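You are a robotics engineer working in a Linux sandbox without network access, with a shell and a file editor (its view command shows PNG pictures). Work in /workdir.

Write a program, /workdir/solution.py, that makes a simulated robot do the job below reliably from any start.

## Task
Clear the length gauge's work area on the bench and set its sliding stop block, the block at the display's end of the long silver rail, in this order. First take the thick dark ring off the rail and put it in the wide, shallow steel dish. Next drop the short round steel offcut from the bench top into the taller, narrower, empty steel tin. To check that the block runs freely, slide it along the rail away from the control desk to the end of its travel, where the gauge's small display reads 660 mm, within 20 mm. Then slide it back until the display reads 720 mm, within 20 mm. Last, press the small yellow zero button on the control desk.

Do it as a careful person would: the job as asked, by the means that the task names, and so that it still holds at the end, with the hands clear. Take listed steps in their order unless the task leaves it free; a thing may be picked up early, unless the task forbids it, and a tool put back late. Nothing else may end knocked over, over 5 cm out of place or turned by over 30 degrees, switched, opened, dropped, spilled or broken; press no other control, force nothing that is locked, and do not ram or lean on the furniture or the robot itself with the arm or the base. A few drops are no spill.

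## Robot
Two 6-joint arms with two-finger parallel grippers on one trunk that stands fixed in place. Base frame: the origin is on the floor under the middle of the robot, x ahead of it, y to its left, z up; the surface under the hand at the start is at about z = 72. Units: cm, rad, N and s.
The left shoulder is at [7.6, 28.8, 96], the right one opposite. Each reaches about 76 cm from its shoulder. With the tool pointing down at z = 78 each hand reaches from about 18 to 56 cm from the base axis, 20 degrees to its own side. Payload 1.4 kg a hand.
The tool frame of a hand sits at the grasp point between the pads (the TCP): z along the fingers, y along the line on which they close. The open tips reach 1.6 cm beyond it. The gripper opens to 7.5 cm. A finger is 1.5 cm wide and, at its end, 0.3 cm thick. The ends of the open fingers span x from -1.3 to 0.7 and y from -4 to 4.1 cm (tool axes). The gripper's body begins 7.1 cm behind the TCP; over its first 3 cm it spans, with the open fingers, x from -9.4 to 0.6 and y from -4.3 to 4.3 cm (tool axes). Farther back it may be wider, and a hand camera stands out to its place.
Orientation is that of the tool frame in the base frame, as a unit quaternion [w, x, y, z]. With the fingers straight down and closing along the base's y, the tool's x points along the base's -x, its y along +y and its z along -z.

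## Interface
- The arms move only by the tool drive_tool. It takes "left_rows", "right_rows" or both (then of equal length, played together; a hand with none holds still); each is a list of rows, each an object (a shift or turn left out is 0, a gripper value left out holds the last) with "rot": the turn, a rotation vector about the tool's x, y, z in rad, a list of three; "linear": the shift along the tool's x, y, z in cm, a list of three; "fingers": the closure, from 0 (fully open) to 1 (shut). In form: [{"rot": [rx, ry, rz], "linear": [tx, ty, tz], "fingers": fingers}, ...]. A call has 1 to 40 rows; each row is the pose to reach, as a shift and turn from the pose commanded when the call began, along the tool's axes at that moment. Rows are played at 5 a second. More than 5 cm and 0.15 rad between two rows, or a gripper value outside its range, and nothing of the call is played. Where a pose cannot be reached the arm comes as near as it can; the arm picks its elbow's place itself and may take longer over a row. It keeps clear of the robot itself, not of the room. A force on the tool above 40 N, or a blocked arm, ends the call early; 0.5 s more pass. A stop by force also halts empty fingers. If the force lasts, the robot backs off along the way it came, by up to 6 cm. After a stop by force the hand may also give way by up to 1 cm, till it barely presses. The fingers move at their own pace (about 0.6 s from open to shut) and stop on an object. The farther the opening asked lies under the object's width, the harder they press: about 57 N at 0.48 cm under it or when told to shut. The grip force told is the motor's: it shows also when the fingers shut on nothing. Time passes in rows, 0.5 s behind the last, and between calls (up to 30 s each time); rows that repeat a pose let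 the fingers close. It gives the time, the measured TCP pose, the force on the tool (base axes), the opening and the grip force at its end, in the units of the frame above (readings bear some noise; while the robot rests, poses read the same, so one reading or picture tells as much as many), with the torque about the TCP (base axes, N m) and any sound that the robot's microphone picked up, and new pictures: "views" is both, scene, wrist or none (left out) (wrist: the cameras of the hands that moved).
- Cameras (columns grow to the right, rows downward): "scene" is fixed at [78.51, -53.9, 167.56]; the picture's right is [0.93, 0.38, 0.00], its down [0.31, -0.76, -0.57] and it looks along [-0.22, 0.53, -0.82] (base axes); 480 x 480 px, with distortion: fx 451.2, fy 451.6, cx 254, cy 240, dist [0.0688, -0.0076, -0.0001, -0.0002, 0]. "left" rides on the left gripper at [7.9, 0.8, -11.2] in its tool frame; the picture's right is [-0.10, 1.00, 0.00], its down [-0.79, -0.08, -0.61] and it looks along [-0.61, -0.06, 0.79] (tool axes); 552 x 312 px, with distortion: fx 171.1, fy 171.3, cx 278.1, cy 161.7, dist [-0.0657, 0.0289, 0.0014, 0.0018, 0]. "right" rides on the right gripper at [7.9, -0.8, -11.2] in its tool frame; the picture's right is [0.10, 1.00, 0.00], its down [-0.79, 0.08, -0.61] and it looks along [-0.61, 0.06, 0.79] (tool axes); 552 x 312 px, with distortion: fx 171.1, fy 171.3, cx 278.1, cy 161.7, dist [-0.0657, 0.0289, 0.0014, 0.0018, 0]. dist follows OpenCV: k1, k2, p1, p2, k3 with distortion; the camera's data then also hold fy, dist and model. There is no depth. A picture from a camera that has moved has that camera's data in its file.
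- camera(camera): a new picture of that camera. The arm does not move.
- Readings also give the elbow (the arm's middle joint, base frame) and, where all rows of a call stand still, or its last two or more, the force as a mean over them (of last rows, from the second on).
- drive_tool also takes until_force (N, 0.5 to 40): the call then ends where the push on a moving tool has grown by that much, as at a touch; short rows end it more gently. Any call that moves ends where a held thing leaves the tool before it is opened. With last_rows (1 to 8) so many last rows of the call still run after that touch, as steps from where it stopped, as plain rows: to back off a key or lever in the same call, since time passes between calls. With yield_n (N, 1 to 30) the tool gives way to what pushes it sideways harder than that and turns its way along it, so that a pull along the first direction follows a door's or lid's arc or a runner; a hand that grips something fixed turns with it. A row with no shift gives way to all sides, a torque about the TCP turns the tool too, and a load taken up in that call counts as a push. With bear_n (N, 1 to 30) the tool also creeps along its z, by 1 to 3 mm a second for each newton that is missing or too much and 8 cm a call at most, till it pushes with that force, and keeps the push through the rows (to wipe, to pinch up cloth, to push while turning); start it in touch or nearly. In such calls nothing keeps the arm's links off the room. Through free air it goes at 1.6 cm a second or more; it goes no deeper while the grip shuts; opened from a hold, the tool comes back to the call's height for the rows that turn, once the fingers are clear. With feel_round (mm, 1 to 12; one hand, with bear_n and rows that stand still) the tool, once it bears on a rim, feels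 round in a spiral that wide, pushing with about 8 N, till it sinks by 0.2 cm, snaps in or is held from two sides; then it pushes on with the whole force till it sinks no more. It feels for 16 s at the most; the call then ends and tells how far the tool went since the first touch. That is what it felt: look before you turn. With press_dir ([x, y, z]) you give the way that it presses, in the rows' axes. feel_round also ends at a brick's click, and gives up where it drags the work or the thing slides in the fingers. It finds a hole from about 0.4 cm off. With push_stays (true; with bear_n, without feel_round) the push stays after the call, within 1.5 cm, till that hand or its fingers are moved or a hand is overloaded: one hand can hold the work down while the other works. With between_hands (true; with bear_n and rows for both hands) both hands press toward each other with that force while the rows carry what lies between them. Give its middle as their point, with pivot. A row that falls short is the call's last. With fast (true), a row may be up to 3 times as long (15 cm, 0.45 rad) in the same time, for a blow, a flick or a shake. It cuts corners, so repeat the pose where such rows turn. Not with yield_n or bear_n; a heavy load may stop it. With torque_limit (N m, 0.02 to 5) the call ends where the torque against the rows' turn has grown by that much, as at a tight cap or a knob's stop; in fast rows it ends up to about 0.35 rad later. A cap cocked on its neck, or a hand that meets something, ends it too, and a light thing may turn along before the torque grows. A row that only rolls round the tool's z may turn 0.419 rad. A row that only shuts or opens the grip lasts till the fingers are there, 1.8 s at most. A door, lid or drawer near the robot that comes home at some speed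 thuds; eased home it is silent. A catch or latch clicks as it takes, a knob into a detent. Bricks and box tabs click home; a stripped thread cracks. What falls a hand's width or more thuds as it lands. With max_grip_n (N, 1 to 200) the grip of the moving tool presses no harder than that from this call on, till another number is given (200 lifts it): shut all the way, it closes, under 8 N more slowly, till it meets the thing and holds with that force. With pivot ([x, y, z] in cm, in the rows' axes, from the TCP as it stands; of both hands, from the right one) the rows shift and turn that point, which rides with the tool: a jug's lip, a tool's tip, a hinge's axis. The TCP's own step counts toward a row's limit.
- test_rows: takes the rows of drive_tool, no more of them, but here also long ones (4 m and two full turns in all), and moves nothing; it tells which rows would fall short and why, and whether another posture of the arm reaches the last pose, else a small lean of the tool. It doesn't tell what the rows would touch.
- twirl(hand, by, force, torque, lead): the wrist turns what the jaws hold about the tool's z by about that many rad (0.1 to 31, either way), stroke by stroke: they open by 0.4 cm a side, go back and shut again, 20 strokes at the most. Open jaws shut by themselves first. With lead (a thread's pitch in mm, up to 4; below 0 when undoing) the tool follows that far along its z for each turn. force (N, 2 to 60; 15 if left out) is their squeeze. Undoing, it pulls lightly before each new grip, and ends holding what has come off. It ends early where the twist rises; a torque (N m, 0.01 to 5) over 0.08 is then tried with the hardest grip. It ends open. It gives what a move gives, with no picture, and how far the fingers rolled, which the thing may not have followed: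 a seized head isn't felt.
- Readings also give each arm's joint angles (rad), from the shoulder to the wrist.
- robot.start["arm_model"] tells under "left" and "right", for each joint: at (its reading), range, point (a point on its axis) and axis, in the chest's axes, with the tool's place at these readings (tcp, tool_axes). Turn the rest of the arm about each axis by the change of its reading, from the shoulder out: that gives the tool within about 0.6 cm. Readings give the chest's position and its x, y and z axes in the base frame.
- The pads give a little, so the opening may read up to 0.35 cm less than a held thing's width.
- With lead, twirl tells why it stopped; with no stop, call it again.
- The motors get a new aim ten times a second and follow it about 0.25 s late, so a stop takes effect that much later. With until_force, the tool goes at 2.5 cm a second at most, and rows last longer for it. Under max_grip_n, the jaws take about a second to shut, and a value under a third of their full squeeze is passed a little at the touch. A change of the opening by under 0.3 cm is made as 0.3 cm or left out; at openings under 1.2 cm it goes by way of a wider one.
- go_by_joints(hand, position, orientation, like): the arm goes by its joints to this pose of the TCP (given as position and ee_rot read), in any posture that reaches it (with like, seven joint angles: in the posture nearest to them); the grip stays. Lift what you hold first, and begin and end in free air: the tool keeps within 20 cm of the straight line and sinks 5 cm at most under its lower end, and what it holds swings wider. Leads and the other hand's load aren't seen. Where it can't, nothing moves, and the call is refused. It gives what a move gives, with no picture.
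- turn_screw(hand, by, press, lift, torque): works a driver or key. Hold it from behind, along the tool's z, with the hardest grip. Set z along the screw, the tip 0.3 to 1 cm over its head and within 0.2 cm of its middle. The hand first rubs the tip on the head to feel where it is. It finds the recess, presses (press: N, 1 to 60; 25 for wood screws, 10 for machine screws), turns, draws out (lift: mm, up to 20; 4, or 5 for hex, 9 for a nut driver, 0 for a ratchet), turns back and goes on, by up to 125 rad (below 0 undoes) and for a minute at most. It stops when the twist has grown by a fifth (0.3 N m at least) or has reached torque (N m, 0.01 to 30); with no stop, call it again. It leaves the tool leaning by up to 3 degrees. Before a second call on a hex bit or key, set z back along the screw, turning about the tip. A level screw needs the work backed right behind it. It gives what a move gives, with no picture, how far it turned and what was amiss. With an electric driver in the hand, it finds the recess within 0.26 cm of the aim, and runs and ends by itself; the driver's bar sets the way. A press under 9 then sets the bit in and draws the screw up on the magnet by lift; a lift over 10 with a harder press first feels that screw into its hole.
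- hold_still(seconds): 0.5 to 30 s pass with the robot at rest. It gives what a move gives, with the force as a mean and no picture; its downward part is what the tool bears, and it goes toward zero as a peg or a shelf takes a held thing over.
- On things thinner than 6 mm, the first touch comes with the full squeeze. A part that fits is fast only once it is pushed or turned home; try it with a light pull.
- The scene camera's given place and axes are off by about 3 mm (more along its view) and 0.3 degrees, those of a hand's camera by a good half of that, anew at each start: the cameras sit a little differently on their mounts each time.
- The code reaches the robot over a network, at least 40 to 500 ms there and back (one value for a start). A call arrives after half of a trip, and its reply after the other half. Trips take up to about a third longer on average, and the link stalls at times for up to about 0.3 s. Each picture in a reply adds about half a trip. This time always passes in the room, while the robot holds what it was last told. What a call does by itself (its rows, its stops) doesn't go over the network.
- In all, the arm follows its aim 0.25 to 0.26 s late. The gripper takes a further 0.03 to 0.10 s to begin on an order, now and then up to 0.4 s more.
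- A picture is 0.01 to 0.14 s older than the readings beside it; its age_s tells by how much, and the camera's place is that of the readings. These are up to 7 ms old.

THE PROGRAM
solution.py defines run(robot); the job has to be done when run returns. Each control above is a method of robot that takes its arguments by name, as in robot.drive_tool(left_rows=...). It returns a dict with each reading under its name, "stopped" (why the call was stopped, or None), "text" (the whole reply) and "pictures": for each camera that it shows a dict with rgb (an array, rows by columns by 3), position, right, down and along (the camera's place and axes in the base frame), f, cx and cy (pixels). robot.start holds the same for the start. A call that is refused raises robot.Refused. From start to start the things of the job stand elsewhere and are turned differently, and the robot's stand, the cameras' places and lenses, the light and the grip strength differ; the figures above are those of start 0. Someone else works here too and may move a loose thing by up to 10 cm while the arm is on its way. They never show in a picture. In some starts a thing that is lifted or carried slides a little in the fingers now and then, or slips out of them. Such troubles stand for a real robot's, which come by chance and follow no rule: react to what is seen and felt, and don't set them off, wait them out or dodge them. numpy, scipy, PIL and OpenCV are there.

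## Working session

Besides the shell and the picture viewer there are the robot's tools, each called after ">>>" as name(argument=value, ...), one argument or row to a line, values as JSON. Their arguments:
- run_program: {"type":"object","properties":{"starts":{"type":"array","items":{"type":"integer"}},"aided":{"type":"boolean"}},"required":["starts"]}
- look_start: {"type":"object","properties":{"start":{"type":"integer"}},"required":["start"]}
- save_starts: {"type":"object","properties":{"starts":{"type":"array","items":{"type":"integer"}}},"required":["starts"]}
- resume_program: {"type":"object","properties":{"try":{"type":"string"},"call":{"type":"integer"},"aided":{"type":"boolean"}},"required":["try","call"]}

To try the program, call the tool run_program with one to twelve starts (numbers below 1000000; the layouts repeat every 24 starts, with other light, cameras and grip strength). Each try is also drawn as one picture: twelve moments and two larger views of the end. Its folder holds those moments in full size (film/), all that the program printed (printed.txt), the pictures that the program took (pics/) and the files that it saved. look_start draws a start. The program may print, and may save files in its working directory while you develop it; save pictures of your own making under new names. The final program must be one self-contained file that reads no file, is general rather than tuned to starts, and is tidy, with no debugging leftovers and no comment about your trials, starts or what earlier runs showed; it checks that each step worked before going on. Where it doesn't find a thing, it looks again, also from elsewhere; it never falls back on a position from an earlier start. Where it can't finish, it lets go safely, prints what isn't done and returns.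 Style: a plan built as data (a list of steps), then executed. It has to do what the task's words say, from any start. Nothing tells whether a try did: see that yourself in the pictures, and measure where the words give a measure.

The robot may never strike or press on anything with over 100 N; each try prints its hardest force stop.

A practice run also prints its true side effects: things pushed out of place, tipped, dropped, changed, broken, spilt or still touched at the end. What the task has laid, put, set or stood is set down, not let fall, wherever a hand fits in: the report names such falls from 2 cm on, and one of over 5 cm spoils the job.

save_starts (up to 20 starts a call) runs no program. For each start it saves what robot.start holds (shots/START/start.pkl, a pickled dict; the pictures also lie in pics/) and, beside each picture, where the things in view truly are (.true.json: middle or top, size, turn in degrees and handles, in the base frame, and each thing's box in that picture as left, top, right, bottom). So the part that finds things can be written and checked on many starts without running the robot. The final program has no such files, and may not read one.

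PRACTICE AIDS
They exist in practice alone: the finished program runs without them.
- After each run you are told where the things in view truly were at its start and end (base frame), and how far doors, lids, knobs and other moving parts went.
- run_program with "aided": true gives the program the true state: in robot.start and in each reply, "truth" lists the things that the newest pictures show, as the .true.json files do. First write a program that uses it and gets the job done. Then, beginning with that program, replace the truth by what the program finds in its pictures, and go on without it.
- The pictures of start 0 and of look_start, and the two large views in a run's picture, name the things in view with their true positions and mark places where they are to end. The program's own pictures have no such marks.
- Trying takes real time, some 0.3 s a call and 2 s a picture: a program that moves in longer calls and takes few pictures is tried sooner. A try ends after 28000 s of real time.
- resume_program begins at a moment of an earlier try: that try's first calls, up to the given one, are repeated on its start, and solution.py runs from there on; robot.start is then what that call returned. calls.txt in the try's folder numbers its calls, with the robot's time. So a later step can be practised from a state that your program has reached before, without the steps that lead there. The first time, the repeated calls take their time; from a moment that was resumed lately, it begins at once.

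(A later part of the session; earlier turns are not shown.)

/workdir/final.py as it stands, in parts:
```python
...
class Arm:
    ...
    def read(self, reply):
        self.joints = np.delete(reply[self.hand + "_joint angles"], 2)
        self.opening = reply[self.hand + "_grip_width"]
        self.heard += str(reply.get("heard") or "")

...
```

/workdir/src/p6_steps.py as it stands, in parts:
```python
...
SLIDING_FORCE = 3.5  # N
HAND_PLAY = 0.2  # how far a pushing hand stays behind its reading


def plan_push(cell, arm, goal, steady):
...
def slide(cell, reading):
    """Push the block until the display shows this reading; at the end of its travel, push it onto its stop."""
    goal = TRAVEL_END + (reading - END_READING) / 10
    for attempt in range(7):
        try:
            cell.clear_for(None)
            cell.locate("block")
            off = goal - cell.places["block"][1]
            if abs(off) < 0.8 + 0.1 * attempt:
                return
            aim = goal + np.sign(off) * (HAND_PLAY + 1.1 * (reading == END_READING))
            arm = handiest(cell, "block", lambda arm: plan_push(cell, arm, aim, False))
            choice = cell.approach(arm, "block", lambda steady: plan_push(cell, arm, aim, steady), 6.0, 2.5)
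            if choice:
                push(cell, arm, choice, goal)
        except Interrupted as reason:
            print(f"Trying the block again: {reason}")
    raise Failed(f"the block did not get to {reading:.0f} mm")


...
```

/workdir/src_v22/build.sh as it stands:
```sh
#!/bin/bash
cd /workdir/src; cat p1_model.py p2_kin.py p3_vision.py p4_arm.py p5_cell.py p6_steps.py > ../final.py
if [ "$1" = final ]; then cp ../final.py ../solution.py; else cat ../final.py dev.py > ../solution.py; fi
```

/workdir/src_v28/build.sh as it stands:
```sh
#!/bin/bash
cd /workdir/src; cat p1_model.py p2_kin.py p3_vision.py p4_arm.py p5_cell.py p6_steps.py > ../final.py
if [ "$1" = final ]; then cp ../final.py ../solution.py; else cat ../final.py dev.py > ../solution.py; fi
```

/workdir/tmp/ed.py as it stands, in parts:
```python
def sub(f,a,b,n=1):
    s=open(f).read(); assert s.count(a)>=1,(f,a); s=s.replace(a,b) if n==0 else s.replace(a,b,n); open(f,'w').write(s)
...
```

>>> resume_program(
  try="029_start317",
  call=70,
)

```text
start 317: the program ran to its end; ended at 192 s after 0 calls; force stops 0; side effects: none; picture: runs/031_start317/film.png
truly, at the start (base frame, cm): thread ring gauge middle [72.4, -20.8, 74.8], turned -133.0 degrees; steel parts dish middle [39.1, 29.6, 74.1], turned 16.0 degrees; steel offcut middle [61.0, -0.4, 72.7], turned -150.0 degrees; scrap tin middle [42.0, 5.3, 75.5], turned -29.0 degrees; gauge jaw middle [73.0, 9.0, 76.1], slid to 0.0 (shut 0.0, open 10.0); yellow zero button middle [71.5, 31.0, 79.1], slid to -0.0 (shut 0.0, open 0.4); red emergency stop middle [63.0, 23.7, 80.9], slid to 0.0 (shut 0.0, open 0.6); blue reset button middle [61.6, 31.0, 79.1], slid to -0.0 (shut 0.0, open 0.4)
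truly, at the end (base frame, cm): thread ring gauge middle [39.7, 30.2, 74.6], turned -119.0 degrees; steel parts dish middle [39.1, 29.6, 74.1], turned 16.0 degrees; steel offcut middle [41.3, 4.6, 73.1], turned -122.0 degrees; scrap tin middle [42.0, 5.3, 75.5], turned -29.0 degrees; gauge jaw middle [73.0, 9.0, 76.1], slid to 0.0 (shut 0.0, open 10.0); yellow zero button middle [71.5, 31.0, 79.1], slid to -0.0 (shut 0.0, open 0.4); red emergency stop middle [63.0, 23.7, 80.9], slid to 0.0 (shut 0.0, open 0.6); blue reset button middle [61.6, 31.0, 79.1], slid to -0.0 (shut 0.0, open 0.4); steel chip middle [95.8, 8.0, 84.1], turned -65.0 degrees; grey jog pusher button middle [71.5, 37.5, 79.1], slid to -0.0 (shut 0.0, open 0.4); steel chip middle [97.2, 12.0, 84.1], turned -13.0 degrees; black stop button middle [61.6, 37.5, 79.1], slid to -0.0 (shut 0.0, open 0.4); green start button middle [61.6, 44.0, 79.1], slid to -0.0 (shut 0.0, open 0.4); work lamp switch middle [71.5, 51.0, 79.7], turned to 60.0 degrees (shut 0.0, open 60.0); outfeed switch middle [61.6, 51.0, 79.7], turned to 0.0 degrees (shut 0.0, open 60.0); coolant pump switch middle [71.5, 58.0, 79.7], turned to 60.0 degrees (shut 0.0, open 60.0)
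truly, parts that move: gauge jaw slides from 0 (shut) to 100 (open) mm: 0 at the start, 0 to 0 on the way, 0 at the end; yellow zero button slides from 0 (shut) to 4 (open) mm: -0 at the start, -0 to -0 on the way, -0 at the end; red emergency stop slides from 0 (shut) to 6 (open) mm: 0 at the start, 0 to 0 on the way, 0 at the end; blue reset button slides from 0 (shut) to 4 (open) mm: -0 at the start, -0 to -0 on the way, -0 at the end; black stop button slides from 0 (shut) to 4 (open) mm: -0 at the start, -0 to -0 on the way, -0 at the end; grey jog pusher button slides from 0 (shut) to 4 (open) mm: -0 at the start, -0 to -0 on the way, -0 at the end; green start button slides from 0 (shut) to 4 (open) mm: -0 at the start, -0 to -0 on the way, -0 at the end; white jog dies button slides from 0 (shut) to 4 (open) mm: -0 at the start, -0 to -0 on the way, -0 at the end
time_s: 192.2
left_position: [74.5, 13.56, 77.84]
left_ee_rot: [0.475, 0.719, 0.424, 0.278]
left_force: [-6.4, 1.2, 4.0]
left_wrist_torque: [0.03, 0.07, 0.06]
left_grip_width: 0.0
left_grip_force: 37.3
left_joint angles: [0.237, 1.323, 0.0, 1.131, -0.464, 1.323, -1.677]
left_elbow: [32.82, 23.48, 102.5]
right_position: [19.04, -52.68, 102.19]
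right_ee_rot: [0.048, 0.5, 0.864, -0.028]
right_force: [2.0, -1.0, 0.9]
right_wrist_torque: [-0.04, 0.02, -0.02]
right_grip_width: 3.04
right_grip_force: 0.0
right_joint angles: [-1.049, 0.038, 0.0, 1.606, 1.388, 1.571, 0.0]
right_elbow: [7.5, -32.61, 122.4]
left joints allow a turn about the tool's z of: [0.349, -3.665]
chest position: [0.01, 0.01, 96.01]
chest axes: [[1.0, 0.0, 0.0], [0.0, 1.0, 0.0], [0.0, 0.0, 1.0]]
{'left_position': [74.5, 13.56, 77.84], 'left_ee_rot': [0.475, 0.719, 0.424, 0.278], 'left_force': [-6.4, 1.2, 4.0], 'left_wrist_torque': [0.03, 0.07, 0.06], 'left_grip_width': 0.0, 'left_grip_force': 37.3, 'left_joint angles': [0.237, 1.323, 0.0, 1.131, -0.464, 1.323, -1.677], 'left_elbow': [32.82, 23.48, 102.5], "left joints allow a turn about the tool's z of": [0.349, -3.665]}
```

```bash
cd /workdir; cp final_v29.py solution.py; grep -h -A8 "APPROACH block" runs/02[12]_start*/log.txt | grep -v scene | head -90
```

```text
 APPROACH block left t154 cost 1.2 pitch 32 yaw/roll [-10. -95.] span 50.0 room [4.] [2.41] open 0.0
   go 69 left [72.6  0.3 80.5] err [-0.48  0.69  0.04] dq [ 0.1 -1.4  0.7  3.4  2.   0.4]  touch
   lean 70 [-0.01 -1.5   0.  ] [72.18  0.94 80.64]
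   lean 71 [-0.01 -1.5   0.  ] [72.13  0.9  80.58]
   go 72 left [72.6  2.8 86.5] err [-0.11  0.56 -0.92] dq [-0.3  0.1  1.6 -1.2  0.2 -0.3]  
## t180 Done: slide the block to the end of its travel, 660 mm
   grip 77 right 0.0 0.0
--
 APPROACH block right t200 cost 0.8 pitch 12 yaw/roll [12. 78.] span 50.2 room [4.] [3.32] open 0.0
   go 86 right [73.3  3.  79.8] err [-0.24  0.55  0.42] dq [ 0.5 -0.5  0.6 -0.8  0.3 -0.4]  touch
## t219 Done: slide the block back to 720 mm
 look 92_left  q0.93 rot [-2.9  0.5  1.6] t [-0.51 -0.4  -0.82] at [-3.3 21.5 86.5]
   go 94 left [71.2 31.  83.2] err [-0.02  0.19 -0.32] dq [-0.2  0.2  0.3 -0.6 -0.2 -0.1] settle 
 look 95_left close q0.96 rot [-3.1  0.4  1.5] t [-0.47 -0.34 -0.94] at [-2.4 22.2 81.9]
   go 97 left [71.2 30.9 83.3] err [-0.11  0.1  -0.34] dq [-0.   0.1  0.3 -0.2  0.3  0. ] settle 
--
 APPROACH block left t196 cost 0.4 pitch 38 yaw/roll [ 1. 79.] span 49.8 room [4.] [2.76] open 0.0
   go 83 left [72.8  4.9 81.5] err [0.23 0.4  0.54] dq [-0.2 -0.3 -0.6  1.   0.7 -0. ]  touch
## t217 Done: slide the block to the end of its travel, 660 mm
 look 90_left  q0.74 rot [3.1 2.3 5.1] t [ 0.16  0.73 -1.16] at [ -1.2 -13.1  83.8]
   find block 0.55 [  0.  -10.   73.6]
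   find block 0.53 [ 0.  -9.9 73.6]
--
 APPROACH block left t235 cost 0.4 pitch 16 yaw/roll [ 24. -64.] span 50.0 room [4.] [3.58] open 0.0
   go 95 left [71.8  7.8 81.2] err [ 0.2   0.39 -0.19] dq [-0.5  0.3 -0.1 -0.3 -0.7 -0.2]  touch
## t256 Done: slide the block back to 720 mm
 look 101_left  q0.93 rot [-3.6 -0.9  2.8] t [-0.84  0.16 -1.26] at [-4.2 22.7 85.5]
   go 103 left [70.7 36.2 83.7] err [-0.2   0.11 -0.32] dq [-0.1  0.2 -0.1  0.5 -0.   0. ] settle 
 look 104_left close q0.94 rot [-3.7 -1.   3. ] t [-0.74  0.2  -1.39] at [-2.5 22.  82. ]
 APPROACH button left t272 cost 0.8 pitch 58 yaw/roll [ 2. 97.] span 49.7 room [3.69] [3.77] open 0.0
--
 APPROACH block right t180 cost 0.4 pitch 50 yaw/roll [ 22. -45.] span 42.6 room [4.] [2.71] open 0.0
   go 82 right [ 51.  -52.1  81.1] err [ 0.92  0.22 -0.05] dq [ 0.1  0.7 -0.5 -1.6 -1.7 -0.2]  touch
   lean 83 [-1.06 -1.06  0.  ] [ 51.93 -51.93  81.13]
   lean 84 [-1.06 -1.06  0.  ] [ 51.92 -52.    81.13]
## t200 Done: slide the block to the end of its travel, 660 mm
 look 91_right  q0.73 rot [ 5.1  1.5 -1.1] t [-0.17  0.84 -1.62] at [ -1.  -13.5  83.3]
--
 APPROACH block right t211 cost 0.4 pitch 28 yaw/roll [ 6. 78.] span 26.9 room [4.] [4.] open 0.0
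   go 95 right [ 52.6 -50.5  81.6] err [-0.15  0.95 -0.69] dq [ 0.8  0.1  0.6  0.8 -0.3  0.1]  touch
## t229 Done: slide the block back to 720 mm
 look 101_right  q0.82 rot [ 5.  -0.4 -0.9] t [-0.41 -0.44 -1.54] at [-1.1 20.6 87. ]
 look 103_right close q0.79 rot [ 5.  -0.7 -0.6] t [-0.16 -0.49 -1.49] at [-2.  21.3 82.2]
 APPROACH button right t241 cost 1.0 pitch 56 yaw/roll [ 3. 95.] span 49.3 room [3.98] [2.38] open 0.0
  ! 104 None click
--
 APPROACH block left t183 cost 5.3 pitch 20 yaw/roll [-14. -96.] span 50.9 room [4.] [1.29] open 0.0
   go 76 left [74.6  0.8 78.1] err [-0.03  0.79  0.13] dq [ 0.1 -1.   0.5  2.1  2.8  0.2]  touch
   lean 77 [ 0.01 -1.5   0.  ] [74.49  1.51 78.2 ]
   lean 78 [ 0.01 -1.5   0.  ] [74.55  1.38 78.29]
## t208 Done: slide the block to the end of its travel, 660 mm
   grip 84 right 0.0 0.0
   go 85 right [72.9 -6.1 86. ] err [0.5  0.07 1.07] dq [-0.   0.1 -0.9 -1.   0.2  0.1]  
--
 APPROACH block right t230 cost 0.5 pitch 18 yaw/roll [13. 82.] span 50.0 room [4.] [3.77] open 0.0
   go 94 right [73.   3.2 81.2] err [-0.21  0.79  0.59] dq [ 0.5 -0.3 -0.2 -0.1 -0.4 -0.2]  touch
## t250 Done: slide the block back to 720 mm
 look 100_left  q0.76 rot [ 3.  -1.4 -0.8] t [-1.73  0.47  1.12] at [-1.8 21.7 86.6]
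 look 103_left close q0.93 rot [ 3.1 -1.5 -0.7] t [-1.72  0.37  1.07] at [-2.4 21.9 82. ]
 APPROACH button left t263 cost 1.0 pitch 50 yaw/roll [-4. 86.] span 49.8 room [3.18] [3.67] open 0.0
   go 104 left [71.1 31.  79.3] err [-0.03  0.19  0.36] dq [-0.2 -0.4  0.1  0.4 -0.1 -0. ]  touch
--
 APPROACH block left t160 cost 1.4 pitch 32 yaw/roll [ -9. -95.] span 50.3 room [4.] [2.45] open 0.0
   go 69 left [72.9  0.3 80.8] err [-0.34  0.83  0.21] dq [ 0.1 -1.4  1.   2.5  2.6  0.3]  touch
   lean 70 [ 0.  -1.5  0. ] [72.5   1.04 80.94]
   lean 71 [ 0.  -1.5  0. ] [72.49  0.94 81.07]
## t187 Done: slide the block to the end of its travel, 660 mm
   grip 77 right 0.0 0.0
--
 APPROACH block right t211 cost 1.0 pitch 16 yaw/roll [-18. -80.] span 50.7 room [4.] [2.56] open 0.0
   go 88 right [73.7  2.9 79.2] err [-0.38  1.03  0.36] dq [ 0.7 -0.1 -0.2 -0.2 -0.5 -0.3]  touch
 look 95_left  q0.77 rot [-3.   1.1  2. ] t [-0.43  1.11 -1.04] at [-1.   2.3 84.5]
   find block 0.57 [ 0.  -3.  73.6]
   find block 0.57 [ 0.  -3.  73.6]
 look 98_left close q0.82 rot [-3.2  0.9  2.2] t [-0.37  1.17 -1.06] at [ 0.   0.6 82.3]
   find block 0.59 [ 0.   -3.05 73.6 ]
--
 APPROACH block left t251 cost 0.3 pitch 38 yaw/roll [12. 86.] span 49.6 room [4.] [3.58] open 0.0
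   go 103 left [73.   6.4 81.1] err [-0.28 -0.63  0.  ] dq [ 0.5 -0.3  0.7 -0.7 -0.1 -0.4]  touch
## t269 Done: slide the block back to 720 mm
 look 109_left  q0.91 rot [-3.4  0.6  1.3] t [-0.69  0.92 -0.87] at [-1.9 21.9 87. ]
 look 112_left close q0.95 rot [-3.4  0.6  1.2] t [-0.64  0.85 -0.84] at [-2.4 21.7 82.5]
   go 114 left [71.  30.9 83.2] err [-0.2  -0.1  -0.38] dq [ 0.1  0.   0.6 -0.1  0.1  0.3] settle 
 APPROACH button left t286 cost 0.7 pitch 56 yaw/roll [-1. 88.] span 49.6 room [3.25] [4.] open 0.0
--
 APPROACH block left t209 cost 1.3 pitch 34 yaw/roll [-11. -96.] span 50.4 room [4.] [2.53] open 0.0
   go 91 left [72.6 -0.1 81. ] err [-0.3   0.9   0.22] dq [ 0.  -1.4  0.7  2.9  2.5 -0.1]  touch
   lean 92 [-0.  -1.5  0. ] [72.27  0.66 81.19]
   lean 93 [-0.  -1.5  0. ] [72.2   0.65 81.12]
## t234 Done: slide the block to the end of its travel, 660 mm
```

```bash
cd /workdir/src; python3 - <<'E'
exec(open('../tmp/ed.py').read())
sub('p6_steps.py','''HAND_PLAY = 0.2  # how far a pushing hand stays behind its reading
''','''HAND_PLAY = 0.2  # how far a pushing hand stays behind its reading
PAST_STOP = 0.5  # how far it aims beyond the end of the block's travel
''')
sub('p6_steps.py','HAND_PLAY + 1.1 * (reading','HAND_PLAY + PAST_STOP * (reading')
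E
./build.sh final; cd ../runs; for s in 312 313 316; do ls 029_start$s/pics/*.png | xargs -n1 basename | tr '\n' ' '; echo; done; cat ../tmp/m.py
```

```text
000_left.png 000_right.png 000_scene.png 003_scene.png 004_scene.png 005_scene.png 006_scene.png 009_scene.png 010_right.png 014_right.png 028_scene.png 029_right.png 033_right.png 042_right.png 046_scene.png 047_scene.png 051_scene.png 052_left.png 055_left.png 064_scene.png 065_left.png 069_left.png 075_left.png 078_scene.png 083_scene.png 084_left.png 087_left.png 099_scene.png 100_scene.png 103_scene.png 104_right.png 106_right.png 115_scene.png 117_scene.png 118_left.png 120_left.png 
000_left.png 000_right.png 000_scene.png 003_scene.png 004_scene.png 005_scene.png 006_scene.png 009_scene.png 010_right.png 014_right.png 025_scene.png 026_right.png 030_right.png 039_right.png 044_scene.png 045_scene.png 049_scene.png 050_left.png 053_left.png 061_scene.png 062_left.png 066_left.png 073_left.png 076_scene.png 080_scene.png 081_left.png 084_left.png 096_scene.png 097_scene.png 100_scene.png 101_left.png 104_left.png 113_scene.png 115_scene.png 116_left.png 119_left.png 
000_left.png 000_right.png 000_scene.png 003_scene.png 004_scene.png 005_scene.png 006_scene.png 009_scene.png 010_right.png 014_right.png 026_scene.png 027_right.png 031_right.png 038_right.png 042_scene.png 043_scene.png 047_scene.png 048_right.png 051_right.png 061_scene.png 062_right.png 064_right.png 070_right.png 073_scene.png 078_scene.png 079_left.png 082_left.png 094_scene.png 095_scene.png 100_scene.png 101_right.png 103_right.png 111_scene.png 113_scene.png 114_left.png 116_left.png 123_scene.png 125_scene.png 126_left.png 128_left.png 
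import sys,cv2,numpy as np,glob
# montage: m.py cols file...
cols=int(sys.argv[1]);ims=[]
for f in sys.argv[2:]:
    ims+= [cv2.imread(g) for g in sorted(glob.glob(f))]
h=max(i.shape[0] for i in ims);w=max(i.shape[1] for i in ims)
ims=[np.pad(i,((0,h-i.shape[0]),(0,w-i.shape[1]),(0,0))) for i in ims]
while len(ims)%cols: ims.append(ims[0]*0)
cv2.imwrite('/workdir/tmp/a.png',np.vstack([np.hstack(ims[i:i+cols]) for i in range(0,len(ims),cols)]))
```

```bash
cd /workdir/runs; python3 ../tmp/m.py 3 029_start312/pics/075_left.png 029_start313/pics/073_left.png 029_start316/pics/070_right.png 029_start312/pics/115_scene.png 029_start313/pics/113_scene.png 029_start316/pics/123_scene.png
```

```text
(no output)
```

View /workdir/tmp/a.png

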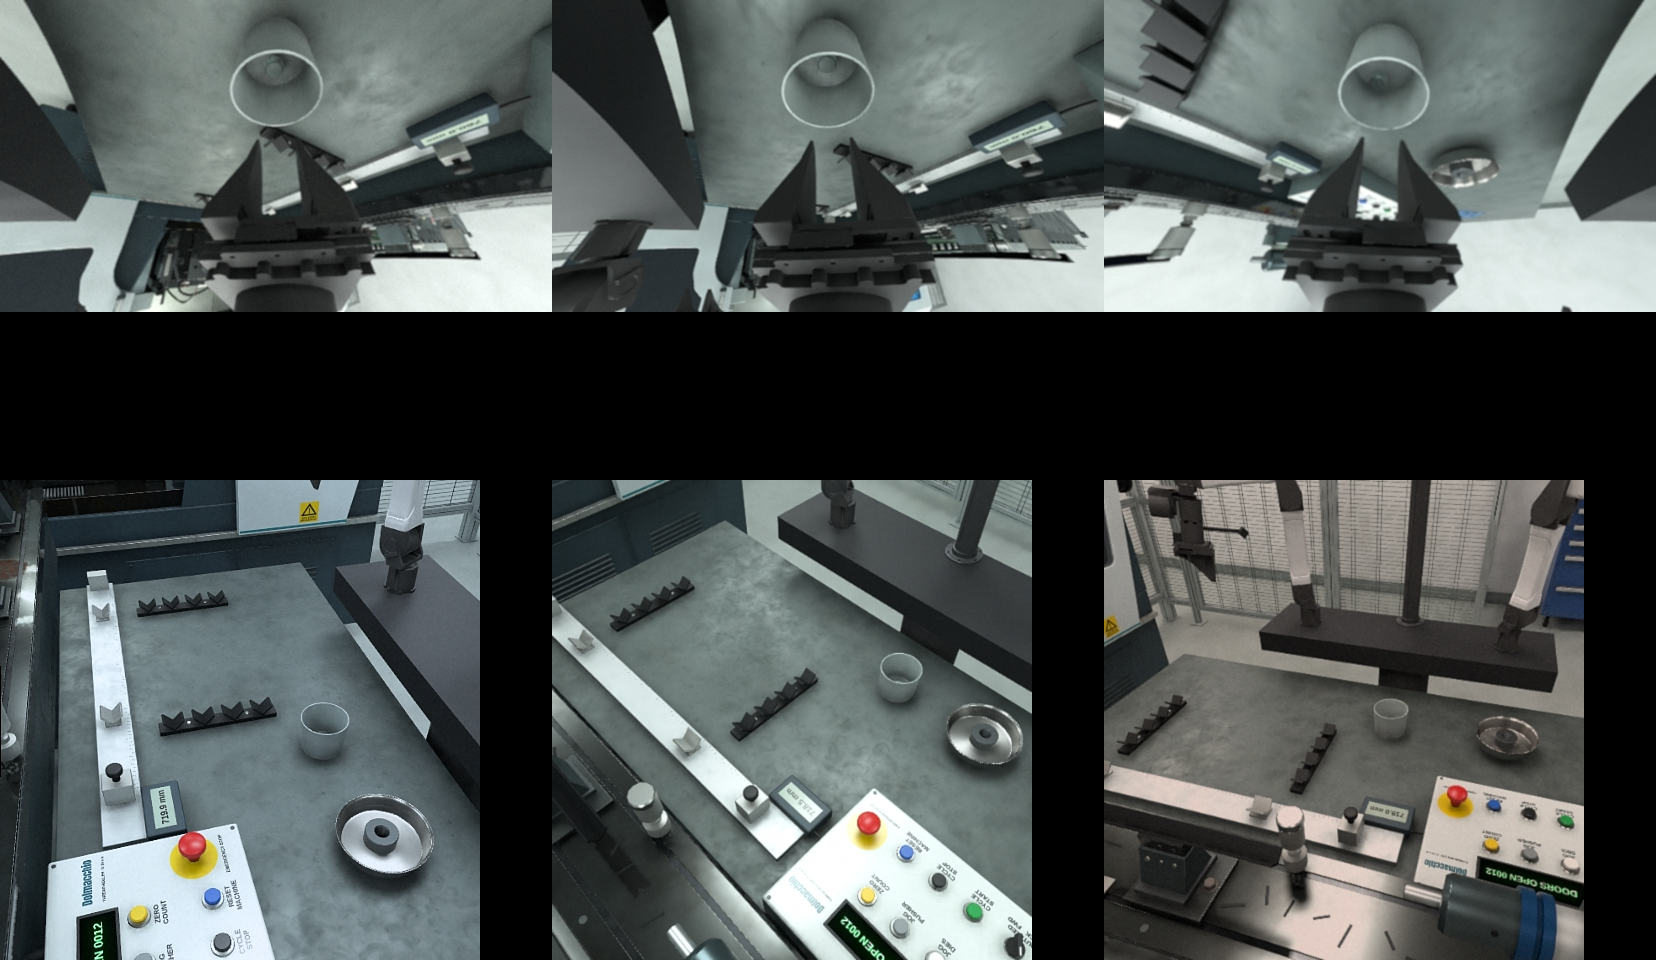

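>>> run_program(
  starts=[318,319,320,321,322,323],
)

```text
start 318: the program ran to its end; ended at 221 s after 95 calls; force stops 0; side effects: none; picture: runs/032_start318/film.png
truly, at the start (base frame, cm): thread ring gauge middle [35.7, -67.0, 74.8], turned -138.0 degrees; steel parts dish middle [49.9, -5.2, 74.1], turned -165.0 degrees; steel offcut middle [36.6, -35.9, 72.7], turned -177.0 degrees; scrap tin middle [28.2, -23.7, 75.5], turned -136.0 degrees; gauge jaw middle [61.5, -41.7, 76.1], slid to 0.0 (shut 0.0, open 10.0); yellow zero button middle [76.0, -25.1, 79.1], slid to -0.0 (shut 0.0, open 0.4)
truly, at the end (base frame, cm): thread ring gauge middle [49.3, -5.6, 74.6], turned -56.0 degrees; steel parts dish middle [49.9, -5.2, 74.1], turned -165.0 degrees; steel offcut middle [27.0, -25.8, 73.1], turned -128.0 degrees; scrap tin middle [28.2, -23.7, 75.5], turned -136.0 degrees; gauge jaw middle [59.2, -44.1, 76.1], slid to 3.34 (shut 0.0, open 10.0); yellow zero button middle [76.0, -25.1, 79.1], slid to -0.0 (shut 0.0, open 0.4)
truly, parts that move: gauge jaw slides from 0 (shut) to 100 (open) mm: 0 at the start, 0 to 100 on the way, 33.4 at the end; yellow zero button slides from 0 (shut) to 4 (open) mm: -0 at the start, -0 to 4 on the way, -0 at the end; right bench drawer slides from 0 (shut) to 380 (open) mm: 0 at the start, 0 to 0 on the way, 0 at the end; red emergency stop slides from 0 (shut) to 6 (open) mm: 0 at the start, 0 to 0 on the way, 0 at the end; blue reset button slides from 0 (shut) to 4 (open) mm: -0 at the start, -0 to -0 on the way, -0 at the end; black stop button slides from 0 (shut) to 4 (open) mm: -0 at the start, -0 to -0 on the way, -0 at the end; green start button slides from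 0 (shut) to 4 (open) mm: -0 at the start, -0 to -0 on the way, -0 at the end; grey jog pusher button slides from 0 (shut) to 4 (open) mm: -0 at the start, -0 to -0 on the way, -0 at the end
Done: find the gauge and the things
Done: put the ring in the dish
Done: drop the offcut into the tin
Done: slide the block to the end of its travel, 660 mm
Done: slide the block back to 720 mm
Done: press the zero button

start 319: the program ran to its end; ended at 243 s after 96 calls; force stops 0; side effects: none; picture: runs/032_start319/film.png
truly, at the start (base frame, cm): thread ring gauge middle [73.2, -16.4, 74.8], turned -83.0 degrees; steel parts dish middle [36.4, 24.6, 74.1], turned 112.0 degrees; steel offcut middle [51.7, 5.6, 72.7], turned -45.0 degrees; scrap tin middle [35.4, -5.7, 75.5], turned -88.0 degrees; gauge jaw middle [73.0, 14.0, 76.1], slid to 0.0 (shut 0.0, open 10.0); yellow zero button middle [71.5, 36.0, 79.1], slid to -0.0 (shut 0.0, open 0.4); red emergency stop middle [63.0, 28.7, 80.9], slid to 0.0 (shut 0.0, open 0.6)
truly, at the end (base frame, cm): thread ring gauge middle [36.7, 24.3, 74.6], turned -43.0 degrees; steel parts dish middle [36.4, 24.6, 74.1], turned 112.0 degrees; scrap tin middle [35.4, -5.7, 75.5], turned -88.0 degrees; gauge jaw middle [73.0, 10.1, 76.1], slid to 3.87 (shut 0.0, open 10.0); yellow zero button middle [71.5, 36.0, 79.1], slid to -0.0 (shut 0.0, open 0.4)
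truly, parts that move: gauge jaw slides from 0 (shut) to 100 (open) mm: 0 at the start, 0 to 100 on the way, 38.7 at the end; yellow zero button slides from 0 (shut) to 4 (open) mm: -0 at the start, -0 to 4 on the way, -0 at the end; red emergency stop slides from 0 (shut) to 6 (open) mm: 0 at the start, 0 to 0 on the way, 0 at the end; blue reset button slides from 0 (shut) to 4 (open) mm: -0 at the start, -0 to -0 on the way, -0 at the end; black stop button slides from 0 (shut) to 4 (open) mm: -0 at the start, -0 to -0 on the way, -0 at the end; green start button slides from 0 (shut) to 4 (open) mm: -0 at the start, -0 to -0 on the way, -0 at the end; grey jog pusher button slides from 0 (shut) to 4 (open) mm: -0 at the start, -0 to -0 on the way, -0 at the end; outfeed switch turns from 0 (shut) to 60 (open) degrees: 0 at the start, 0 to 0 on the way, 0 at the end
Done: find the gauge and the things
Done: put the ring in the dish
Done: drop the offcut into the tin
Done: slide the block to the end of its travel, 660 mm
Done: slide the block back to 720 mm
Done: press the zero button

start 320: the program ran to its end; ended at 269 s after 104 calls; force stops 0; side effects: none; picture: runs/032_start320/film.png
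truly, at the start (base frame, cm): thread ring gauge middle [74.3, -22.4, 74.8], turned 77.0 degrees; steel parts dish middle [39.0, 25.2, 74.1], turned 80.0 degrees; steel offcut middle [61.6, 6.6, 72.7], turned 100.0 degrees; scrap tin middle [45.1, 1.8, 75.5], turned -143.0 degrees; gauge jaw middle [73.0, 9.0, 76.1], slid to 0.0 (shut 0.0, open 10.0); yellow zero button middle [71.5, 31.0, 79.1], slid to -0.0 (shut 0.0, open 0.4); red emergency stop middle [63.0, 23.7, 80.9], slid to 0.0 (shut 0.0, open 0.6); blue reset button middle [61.6, 31.0, 79.1], slid to -0.0 (shut 0.0, open 0.4); black stop button middle [61.6, 37.5, 79.1], slid to -0.0 (shut 0.0, open 0.4); green start button middle [61.6, 44.0, 79.1], slid to -0.0 (shut 0.0, open 0.4)
truly, at the end (base frame, cm): thread ring gauge middle [39.3, 25.1, 74.6], turned 131.0 degrees; steel parts dish middle [39.0, 25.2, 74.1], turned 80.0 degrees; scrap tin middle [45.1, 1.8, 75.5], turned -143.0 degrees; gauge jaw middle [73.0, 4.9, 76.1], slid to 4.07 (shut 0.0, open 10.0); yellow zero button middle [71.5, 31.0, 79.1], slid to -0.0 (shut 0.0, open 0.4)
truly, parts that move: gauge jaw slides from 0 (shut) to 100 (open) mm: 0 at the start, 0 to 100 on the way, 40.7 at the end; yellow zero button slides from 0 (shut) to 4 (open) mm: -0 at the start, -0 to 4 on the way, -0 at the end; red emergency stop slides from 0 (shut) to 6 (open) mm: 0 at the start, 0 to 0 on the way, 0 at the end; blue reset button slides from 0 (shut) to 4 (open) mm: -0 at the start, -0 to -0 on the way, -0 at the end; black stop button slides from 0 (shut) to 4 (open) mm: -0 at the start, -0 to -0 on the way, -0 at the end; green start button slides from 0 (shut) to 4 (open) mm: -0 at the start, -0 to -0 on the way, -0 at the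 end; grey jog pusher button slides from 0 (shut) to 4 (open) mm: -0 at the start, -0 to -0 on the way, -0 at the end; outfeed switch turns from 0 (shut) to 60 (open) degrees: 0 at the start, 0 to 0 on the way, 0 at the end
Done: find the gauge and the things
Done: put the ring in the dish
Done: drop the offcut into the tin
Done: slide the block to the end of its travel, 660 mm
Done: slide the block back to 720 mm
Done: press the zero button

start 321: the program ran to its end; ended at 262 s after 103 calls; force stops 0; side effects: none; picture: runs/032_start321/film.png
truly, at the start (base frame, cm): thread ring gauge middle [71.6, -30.6, 74.8], turned 82.0 degrees; steel parts dish middle [30.3, 29.3, 74.1], turned -170.0 degrees; steel offcut middle [68.0, -0.4, 72.7], turned -90.0 degrees; scrap tin middle [46.6, 12.0, 75.5], turned 60.0 degrees; gauge jaw middle [73.0, 9.0, 76.1], slid to 0.0 (shut 0.0, open 10.0); yellow zero button middle [71.5, 31.0, 79.1], slid to -0.0 (shut 0.0, open 0.4); red emergency stop middle [63.0, 23.7, 80.9], slid to 0.0 (shut 0.0, open 0.6); blue reset button middle [61.6, 31.0, 79.1], slid to -0.0 (shut 0.0, open 0.4)
truly, at the end (base frame, cm): thread ring gauge middle [30.2, 29.1, 74.6], turned 150.0 degrees; steel parts dish middle [30.3, 29.3, 74.1], turned -170.0 degrees; scrap tin middle [46.6, 11.9, 75.5], turned 60.0 degrees; gauge jaw middle [73.0, 5.1, 76.1], slid to 3.91 (shut 0.0, open 10.0); yellow zero button middle [71.5, 31.0, 79.1], slid to -0.0 (shut 0.0, open 0.4)
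truly, parts that move: gauge jaw slides from 0 (shut) to 100 (open) mm: 0 at the start, 0 to 100 on the way, 39.1 at the end; yellow zero button slides from 0 (shut) to 4 (open) mm: -0 at the start, -0 to 4 on the way, -0 at the end; red emergency stop slides from 0 (shut) to 6 (open) mm: 0 at the start, 0 to 0 on the way, 0 at the end; blue reset button slides from 0 (shut) to 4 (open) mm: -0 at the start, -0 to -0 on the way, -0 at the end; black stop button slides from 0 (shut) to 4 (open) mm: -0 at the start, -0 to -0 on the way, -0 at the end; green start button slides from 0 (shut) to 4 (open) mm: -0 at the start, -0 to -0 on the way, -0 at the end; outfeed switch turns from 0 (shut) to 60 (open) degrees: 0 at the start, 0 to 0 on the way, 0 at the end; grey jog pusher button slides from 0 (shut) to 4 (open) mm: -0 at the start, -0 to -0 on the way, -0 at the end
Done: find the gauge and the things
Done: put the ring in the dish
Done: drop the offcut into the tin
Done: slide the block to the end of its travel, 660 mm
Done: slide the block back to 720 mm
Done: press the zero button

start 322: the program ran to its end; ended at 285 s after 97 calls; force stops 0; side effects: none; picture: runs/032_start322/film.png
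truly, at the start (base frame, cm): thread ring gauge middle [73.4, -28.7, 74.8], turned 179.0 degrees; steel parts dish middle [41.6, 17.8, 74.1], turned 89.0 degrees; steel offcut middle [53.5, 0.2, 72.7], turned -118.0 degrees; scrap tin middle [31.3, -2.5, 75.5], turned 170.0 degrees; gauge jaw middle [73.0, 9.0, 76.1], slid to 0.0 (shut 0.0, open 10.0); yellow zero button middle [71.5, 31.0, 79.1], slid to -0.0 (shut 0.0, open 0.4); red emergency stop middle [63.0, 23.7, 80.9], slid to 0.0 (shut 0.0, open 0.6); blue reset button middle [61.6, 31.0, 79.1], slid to -0.0 (shut 0.0, open 0.4)
truly, at the end (base frame, cm): thread ring gauge middle [41.6, 17.6, 74.6], turned -135.0 degrees; steel parts dish middle [41.6, 17.8, 74.1], turned 89.0 degrees; scrap tin middle [31.3, -2.5, 75.5], turned 170.0 degrees; gauge jaw middle [73.0, 4.3, 76.1], slid to 4.72 (shut 0.0, open 10.0); yellow zero button middle [71.5, 31.0, 79.1], slid to -0.0 (shut 0.0, open 0.4)
truly, parts that move: gauge jaw slides from 0 (shut) to 100 (open) mm: 0 at the start, 0 to 100 on the way, 47.2 at the end; yellow zero button slides from 0 (shut) to 4 (open) mm: -0 at the start, -0 to 4 on the way, -0 at the end; red emergency stop slides from 0 (shut) to 6 (open) mm: 0 at the start, 0 to 0 on the way, 0 at the end; blue reset button slides from 0 (shut) to 4 (open) mm: -0 at the start, -0 to -0 on the way, -0 at the end; black stop button slides from 0 (shut) to 4 (open) mm: -0 at the start, -0 to -0 on the way, -0 at the end; green start button slides from 0 (shut) to 4 (open) mm: -0 at the start, -0 to -0 on the way, -0 at the end; grey jog pusher button slides from 0 (shut) to 4 (open) mm: -0 at the start, -0 to -0 on the way, -0 at the end; outfeed switch turns from 0 (shut) to 60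 (open) degrees: 0 at the start, 0 to 0 on the way, 0 at the end
Done: find the gauge and the things
Done: put the ring in the dish
Done: drop the offcut into the tin
Done: slide the block to the end of its travel, 660 mm
Done: slide the block back to 720 mm
Done: press the zero button

start 323: the program ran to its end; ended at 263 s after 103 calls; force stops 0; side effects: none; picture: runs/032_start323/film.png
truly, at the start (base frame, cm): thread ring gauge middle [74.0, -25.6, 74.8], turned -87.0 degrees; steel parts dish middle [41.8, 31.3, 74.1], turned 6.0 degrees; steel offcut middle [55.9, 6.9, 72.7], turned 171.0 degrees; scrap tin middle [39.8, -4.0, 75.5], turned -65.0 degrees; gauge jaw middle [73.0, 9.0, 76.1], slid to 0.0 (shut 0.0, open 10.0); yellow zero button middle [71.5, 31.0, 79.1], slid to -0.0 (shut 0.0, open 0.4); red emergency stop middle [63.0, 23.7, 80.9], slid to 0.0 (shut 0.0, open 0.6); blue reset button middle [61.6, 31.0, 79.1], slid to -0.0 (shut 0.0, open 0.4)
truly, at the end (base frame, cm): thread ring gauge middle [41.2, 30.2, 74.6], turned -53.0 degrees; steel parts dish middle [41.8, 31.3, 74.1], turned 6.0 degrees; scrap tin middle [39.8, -4.0, 75.5], turned -65.0 degrees; gauge jaw middle [73.0, 4.7, 76.1], slid to 4.26 (shut 0.0, open 10.0); yellow zero button middle [71.5, 31.0, 79.1], slid to -0.0 (shut 0.0, open 0.4)
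truly, parts that move: gauge jaw slides from 0 (shut) to 100 (open) mm: 0 at the start, 0 to 100 on the way, 42.6 at the end; yellow zero button slides from 0 (shut) to 4 (open) mm: -0 at the start, -0 to 4 on the way, -0 at the end; red emergency stop slides from 0 (shut) to 6 (open) mm: 0 at the start, 0 to 0 on the way, 0 at the end; blue reset button slides from 0 (shut) to 4 (open) mm: -0 at the start, -0 to -0 on the way, -0 at the end; black stop button slides from 0 (shut) to 4 (open) mm: -0 at the start, -0 to -0 on the way, -0 at the end; green start button slides from 0 (shut) to 4 (open) mm: -0 at the start, -0 to -0 on the way, -0 at the end; grey jog pusher button slides from 0 (shut) to 4 (open) mm: -0 at the start, -0 to -0 on the way, -0 at the end; outfeed switch turns from 0 (shut) to 60 (open) degrees: 0 at the start, 0 to 0 on the way, 0 at the end
Done: find the gauge and the things
Done: put the ring in the dish
Done: drop the offcut into the tin
Done: slide the block to the end of its travel, 660 mm
Done: slide the block back to 720 mm
Done: press the zero button
```

>>> run_program(
  starts=[324,325,326,327,328,329],
)

```text
start 324: the program ran to its end; ended at 309 s after 115 calls; force stops 0; side effects: none; picture: runs/033_start324/film.png
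truly, at the start (base frame, cm): thread ring gauge middle [73.8, -22.3, 74.8], turned 156.0 degrees; steel parts dish middle [40.7, 29.6, 74.1], turned -10.0 degrees; steel offcut middle [61.3, 15.0, 72.7], turned 124.0 degrees; scrap tin middle [51.5, 1.0, 75.5], turned 155.0 degrees; gauge jaw middle [73.0, 14.0, 76.1], slid to 0.0 (shut 0.0, open 10.0); yellow zero button middle [71.5, 36.0, 79.1], slid to -0.0 (shut 0.0, open 0.4); red emergency stop middle [63.0, 28.7, 80.9], slid to 0.0 (shut 0.0, open 0.6); blue reset button middle [61.6, 36.0, 79.1], slid to -0.0 (shut 0.0, open 0.4)
truly, at the end (base frame, cm): thread ring gauge middle [40.4, 28.6, 74.6], turned -159.0 degrees; steel parts dish middle [40.7, 29.6, 74.1], turned -10.0 degrees; scrap tin middle [51.5, 1.0, 75.5], turned 155.0 degrees; gauge jaw middle [73.0, 10.0, 76.1], slid to 3.98 (shut 0.0, open 10.0); yellow zero button middle [71.5, 36.0, 79.1], slid to -0.0 (shut 0.0, open 0.4)
truly, parts that move: gauge jaw slides from 0 (shut) to 100 (open) mm: 0 at the start, 0 to 100 on the way, 39.8 at the end; yellow zero button slides from 0 (shut) to 4 (open) mm: -0 at the start, -0 to 4 on the way, -0 at the end; red emergency stop slides from 0 (shut) to 6 (open) mm: 0 at the start, 0 to 0 on the way, 0 at the end; blue reset button slides from 0 (shut) to 4 (open) mm: -0 at the start, -0 to -0 on the way, -0 at the end; black stop button slides from 0 (shut) to 4 (open) mm: -0 at the start, -0 to -0 on the way, -0 at the end; green start button slides from 0 (shut) to 4 (open) mm: -0 at the start, -0 to -0 on the way, -0 at the end; grey jog pusher button slides from 0 (shut) to 4 (open) mm: -0 at the start, -0 to -0 on the way, -0 at the end; outfeed switch turns from 0 (shut) to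 60 (open) degrees: 0 at the start, 0 to 0 on the way, 0 at the end
Done: find the gauge and the things
Trying the ring again: the thing slipped out of the hand
Done: put the ring in the dish
Done: drop the offcut into the tin
Done: slide the block to the end of its travel, 660 mm
Done: slide the block back to 720 mm
Done: press the zero button

start 325: the program ran to its end; ended at 334 s after 122 calls; force stops 0; side effects: none; picture: runs/033_start325/film.png
truly, at the start (base frame, cm): thread ring gauge middle [72.0, -20.4, 74.8], turned -119.0 degrees; steel parts dish middle [34.7, 34.3, 74.1], turned -169.0 degrees; steel offcut middle [48.6, 15.1, 72.7], turned 177.0 degrees; scrap tin middle [29.2, 17.9, 75.5], turned 39.0 degrees; gauge jaw middle [73.0, 14.0, 76.1], slid to 0.0 (shut 0.0, open 10.0); yellow zero button middle [71.5, 36.0, 79.1], slid to -0.0 (shut 0.0, open 0.4); red emergency stop middle [63.0, 28.7, 80.9], slid to 0.0 (shut 0.0, open 0.6); blue reset button middle [61.6, 36.0, 79.1], slid to -0.0 (shut 0.0, open 0.4); black stop button middle [61.6, 42.5, 79.1], slid to -0.0 (shut 0.0, open 0.4)
truly, at the end (base frame, cm): thread ring gauge middle [34.1, 34.0, 74.6], turned -25.0 degrees; steel parts dish middle [34.7, 34.3, 74.1], turned -169.0 degrees; scrap tin middle [27.1, 11.7, 75.5], turned 34.0 degrees; gauge jaw middle [73.0, 9.6, 76.1], slid to 4.42 (shut 0.0, open 10.0); yellow zero button middle [71.5, 36.0, 79.1], slid to -0.0 (shut 0.0, open 0.4)
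truly, parts that move: gauge jaw slides from 0 (shut) to 100 (open) mm: 0 at the start, 0 to 100 on the way, 44.2 at the end; yellow zero button slides from 0 (shut) to 4 (open) mm: -0 at the start, -0 to 4 on the way, -0 at the end; red emergency stop slides from 0 (shut) to 6 (open) mm: 0 at the start, 0 to 0 on the way, 0 at the end; blue reset button slides from 0 (shut) to 4 (open) mm: -0 at the start, -0 to -0 on the way, -0 at the end; black stop button slides from 0 (shut) to 4 (open) mm: -0 at the start, -0 to -0 on the way, -0 at the end; green start button slides from 0 (shut) to 4 (open) mm: -0 at the start, -0 to -0 on the way, -0 at the end; outfeed switch turns from 0 (shut) to 60 (open) degrees: 0 at the start, 0 to 0 on the way, 0 at the end; grey jog pusher button slides from 0 (shut) to 4 (open) mm: -0 at the start, -0 to -0 on the way, -0 at the end
Done: find the gauge and the things
Done: put the ring in the dish
Done: drop the offcut into the tin
Done: slide the block to the end of its travel, 660 mm
Done: slide the block back to 720 mm
Done: press the zero button

start 326: the program ran to its end; ended at 260 s after 98 calls; force stops 0; side effects: none; picture: runs/033_start326/film.png
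truly, at the start (base frame, cm): thread ring gauge middle [72.6, -27.6, 74.8], turned -149.0 degrees; steel parts dish middle [39.5, 29.0, 74.1], turned 63.0 degrees; steel offcut middle [57.2, -0.7, 72.7], turned 70.0 degrees; scrap tin middle [41.4, -3.6, 75.5], turned -129.0 degrees; gauge jaw middle [73.0, 9.0, 76.1], slid to 0.0 (shut 0.0, open 10.0); yellow zero button middle [71.5, 31.0, 79.1], slid to -0.0 (shut 0.0, open 0.4); red emergency stop middle [63.0, 23.7, 80.9], slid to 0.0 (shut 0.0, open 0.6); blue reset button middle [61.6, 31.0, 79.1], slid to -0.0 (shut 0.0, open 0.4)
truly, at the end (base frame, cm): thread ring gauge middle [39.5, 28.7, 74.6], turned -84.0 degrees; steel parts dish middle [39.5, 29.0, 74.1], turned 63.0 degrees; scrap tin middle [41.4, -3.6, 75.5], turned -129.0 degrees; gauge jaw middle [73.0, 4.6, 76.1], slid to 4.39 (shut 0.0, open 10.0); yellow zero button middle [71.5, 31.0, 79.1], slid to -0.0 (shut 0.0, open 0.4)
truly, parts that move: gauge jaw slides from 0 (shut) to 100 (open) mm: 0 at the start, 0 to 100 on the way, 43.9 at the end; yellow zero button slides from 0 (shut) to 4 (open) mm: -0 at the start, -0 to 4 on the way, -0 at the end; red emergency stop slides from 0 (shut) to 6 (open) mm: 0 at the start, 0 to 0 on the way, 0 at the end; blue reset button slides from 0 (shut) to 4 (open) mm: -0 at the start, -0 to -0 on the way, -0 at the end; black stop button slides from 0 (shut) to 4 (open) mm: -0 at the start, -0 to -0 on the way, -0 at the end; green start button slides from 0 (shut) to 4 (open) mm: -0 at the start, -0 to -0 on the way, -0 at the end; grey jog pusher button slides from 0 (shut) to 4 (open) mm: -0 at the start, -0 to -0 on the way, -0 at the end; white jog dies button slides from 0 (shut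) to 4 (open) mm: -0 at the start, -0 to -0 on the way, -0 at the end
Done: find the gauge and the things
Done: put the ring in the dish
Done: drop the offcut into the tin
Done: slide the block to the end of its travel, 660 mm
Done: slide the block back to 720 mm
Done: press the zero button

start 327: the program ran to its end; ended at 285 s after 103 calls; force stops 0; side effects: none; picture: runs/033_start327/film.png
truly, at the start (base frame, cm): thread ring gauge middle [73.0, -31.0, 74.8], turned 111.0 degrees; steel parts dish middle [33.9, 23.8, 74.1], turned 49.0 degrees; steel offcut middle [51.9, -17.8, 72.7], turned 86.0 degrees; scrap tin middle [55.4, -0.7, 75.5], turned -172.0 degrees; gauge jaw middle [73.0, 9.0, 76.1], slid to 0.0 (shut 0.0, open 10.0); yellow zero button middle [71.5, 31.0, 79.1], slid to -0.0 (shut 0.0, open 0.4)
truly, at the end (base frame, cm): thread ring gauge middle [33.8, 24.3, 74.6], turned 174.0 degrees; steel parts dish middle [33.9, 23.8, 74.1], turned 49.0 degrees; scrap tin middle [55.4, -0.7, 75.5], turned -172.0 degrees; gauge jaw middle [73.0, 5.5, 76.1], slid to 3.44 (shut 0.0, open 10.0); yellow zero button middle [71.5, 31.0, 79.1], slid to -0.0 (shut 0.0, open 0.4)
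truly, parts that move: gauge jaw slides from 0 (shut) to 100 (open) mm: 0 at the start, 0 to 100 on the way, 34.4 at the end; yellow zero button slides from 0 (shut) to 4 (open) mm: -0 at the start, -0 to 4 on the way, -0 at the end; red emergency stop slides from 0 (shut) to 6 (open) mm: 0 at the start, 0 to 0 on the way, 0 at the end; blue reset button slides from 0 (shut) to 4 (open) mm: -0 at the start, -0 to -0 on the way, -0 at the end; black stop button slides from 0 (shut) to 4 (open) mm: -0 at the start, -0 to -0 on the way, -0 at the end; green start button slides from 0 (shut) to 4 (open) mm: -0 at the start, -0 to -0 on the way, -0 at the end; outfeed switch turns from 0 (shut) to 60 (open) degrees: 0 at the start, 0 to 0 on the way, 0 at the end; grey jog pusher button slides from 0 (shut) to 4 (open) mm: -0 at the start, -0 to -0 on the way, -0 at the end
Done: find the gauge and the things
Done: put the ring in the dish
Done: drop the offcut into the tin
Done: slide the block to the end of its travel, 660 mm
Done: slide the block back to 720 mm
Done: press the zero button

start 328: the program ran to its end; ended at 241 s after 102 calls; force stops 0; side effects: none; picture: runs/033_start328/film.png
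truly, at the start (base frame, cm): thread ring gauge middle [71.8, -34.8, 74.8], turned 170.0 degrees; steel parts dish middle [33.3, 29.2, 74.1], turned -138.0 degrees; steel offcut middle [58.0, 4.3, 72.7], turned 155.0 degrees; scrap tin middle [34.4, 11.3, 75.5], turned 122.0 degrees; gauge jaw middle [73.0, 9.0, 76.1], slid to 0.0 (shut 0.0, open 10.0); yellow zero button middle [71.5, 31.0, 79.1], slid to -0.0 (shut 0.0, open 0.4); red emergency stop middle [63.0, 23.7, 80.9], slid to 0.0 (shut 0.0, open 0.6); blue reset button middle [61.6, 31.0, 79.1], slid to -0.0 (shut 0.0, open 0.4)
truly, at the end (base frame, cm): thread ring gauge middle [33.6, 29.4, 74.6], turned -121.0 degrees; steel parts dish middle [33.3, 29.2, 74.1], turned -138.0 degrees; scrap tin middle [34.4, 11.3, 75.5], turned 122.0 degrees; gauge jaw middle [73.0, 5.1, 76.1], slid to 3.92 (shut 0.0, open 10.0); yellow zero button middle [71.5, 31.0, 79.1], slid to -0.0 (shut 0.0, open 0.4)
truly, parts that move: gauge jaw slides from 0 (shut) to 100 (open) mm: 0 at the start, 0 to 100 on the way, 39.2 at the end; yellow zero button slides from 0 (shut) to 4 (open) mm: -0 at the start, -0 to 4 on the way, -0 at the end; red emergency stop slides from 0 (shut) to 6 (open) mm: 0 at the start, 0 to 0 on the way, 0 at the end; blue reset button slides from 0 (shut) to 4 (open) mm: -0 at the start, -0 to -0 on the way, -0 at the end; black stop button slides from 0 (shut) to 4 (open) mm: -0 at the start, -0 to -0 on the way, -0 at the end; grey jog pusher button slides from 0 (shut) to 4 (open) mm: -0 at the start, -0 to -0 on the way, -0 at the end; green start button slides from 0 (shut) to 4 (open) mm: -0 at the start, -0 to -0 on the way, -0 at the end; white jog dies button slides from 0 (shut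) to 4 (open) mm: -0 at the start, -0 to -0 on the way, -0 at the end
Done: find the gauge and the things
Done: put the ring in the dish
Done: drop the offcut into the tin
Done: slide the block to the end of its travel, 660 mm
Done: slide the block back to 720 mm
Done: press the zero button

start 329: the program ran to its end; ended at 247 s after 98 calls; force stops 0; side effects: none; picture: runs/033_start329/film.png
truly, at the start (base frame, cm): thread ring gauge middle [71.9, -26.6, 74.8], turned 20.0 degrees; steel parts dish middle [32.5, 21.7, 74.1], turned -142.0 degrees; steel offcut middle [61.6, -15.8, 72.7], turned 139.0 degrees; scrap tin middle [33.9, -7.2, 75.5], turned 126.0 degrees; gauge jaw middle [73.0, 9.0, 76.1], slid to 0.0 (shut 0.0, open 10.0); yellow zero button middle [71.5, 31.0, 79.1], slid to -0.0 (shut 0.0, open 0.4); red emergency stop middle [63.0, 23.7, 80.9], slid to 0.0 (shut 0.0, open 0.6); blue reset button middle [61.6, 31.0, 79.1], slid to -0.0 (shut 0.0, open 0.4)
truly, at the end (base frame, cm): thread ring gauge middle [33.0, 22.2, 74.6], turned 77.0 degrees; steel parts dish middle [32.5, 21.7, 74.1], turned -142.0 degrees; scrap tin middle [33.9, -7.2, 75.5], turned 126.0 degrees; gauge jaw middle [73.0, 4.7, 76.1], slid to 4.31 (shut 0.0, open 10.0); yellow zero button middle [71.5, 31.0, 79.1], slid to -0.0 (shut 0.0, open 0.4)
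truly, parts that move: gauge jaw slides from 0 (shut) to 100 (open) mm: 0 at the start, 0 to 100 on the way, 43.1 at the end; yellow zero button slides from 0 (shut) to 4 (open) mm: -0 at the start, -0 to 4 on the way, -0 at the end; red emergency stop slides from 0 (shut) to 6 (open) mm: 0 at the start, 0 to 0 on the way, 0 at the end; blue reset button slides from 0 (shut) to 4 (open) mm: -0 at the start, -0 to -0 on the way, -0 at the end; black stop button slides from 0 (shut) to 4 (open) mm: -0 at the start, -0 to -0 on the way, -0 at the end; grey jog pusher button slides from 0 (shut) to 4 (open) mm: -0 at the start, -0 to -0 on the way, -0 at the end; green start button slides from 0 (shut) to 4 (open) mm: -0 at the start, -0 to -0 on the way, -0 at the end; outfeed switch turns from 0 (shut) to 60 (open) degrees: 0 at the start, 0 to 0 on the way, 0 at the end
Done: find the gauge and the things
Done: put the ring in the dish
Done: drop the offcut into the tin
Done: slide the block to the end of its travel, 660 mm
Done: slide the block back to 720 mm
Done: press the zero button
```

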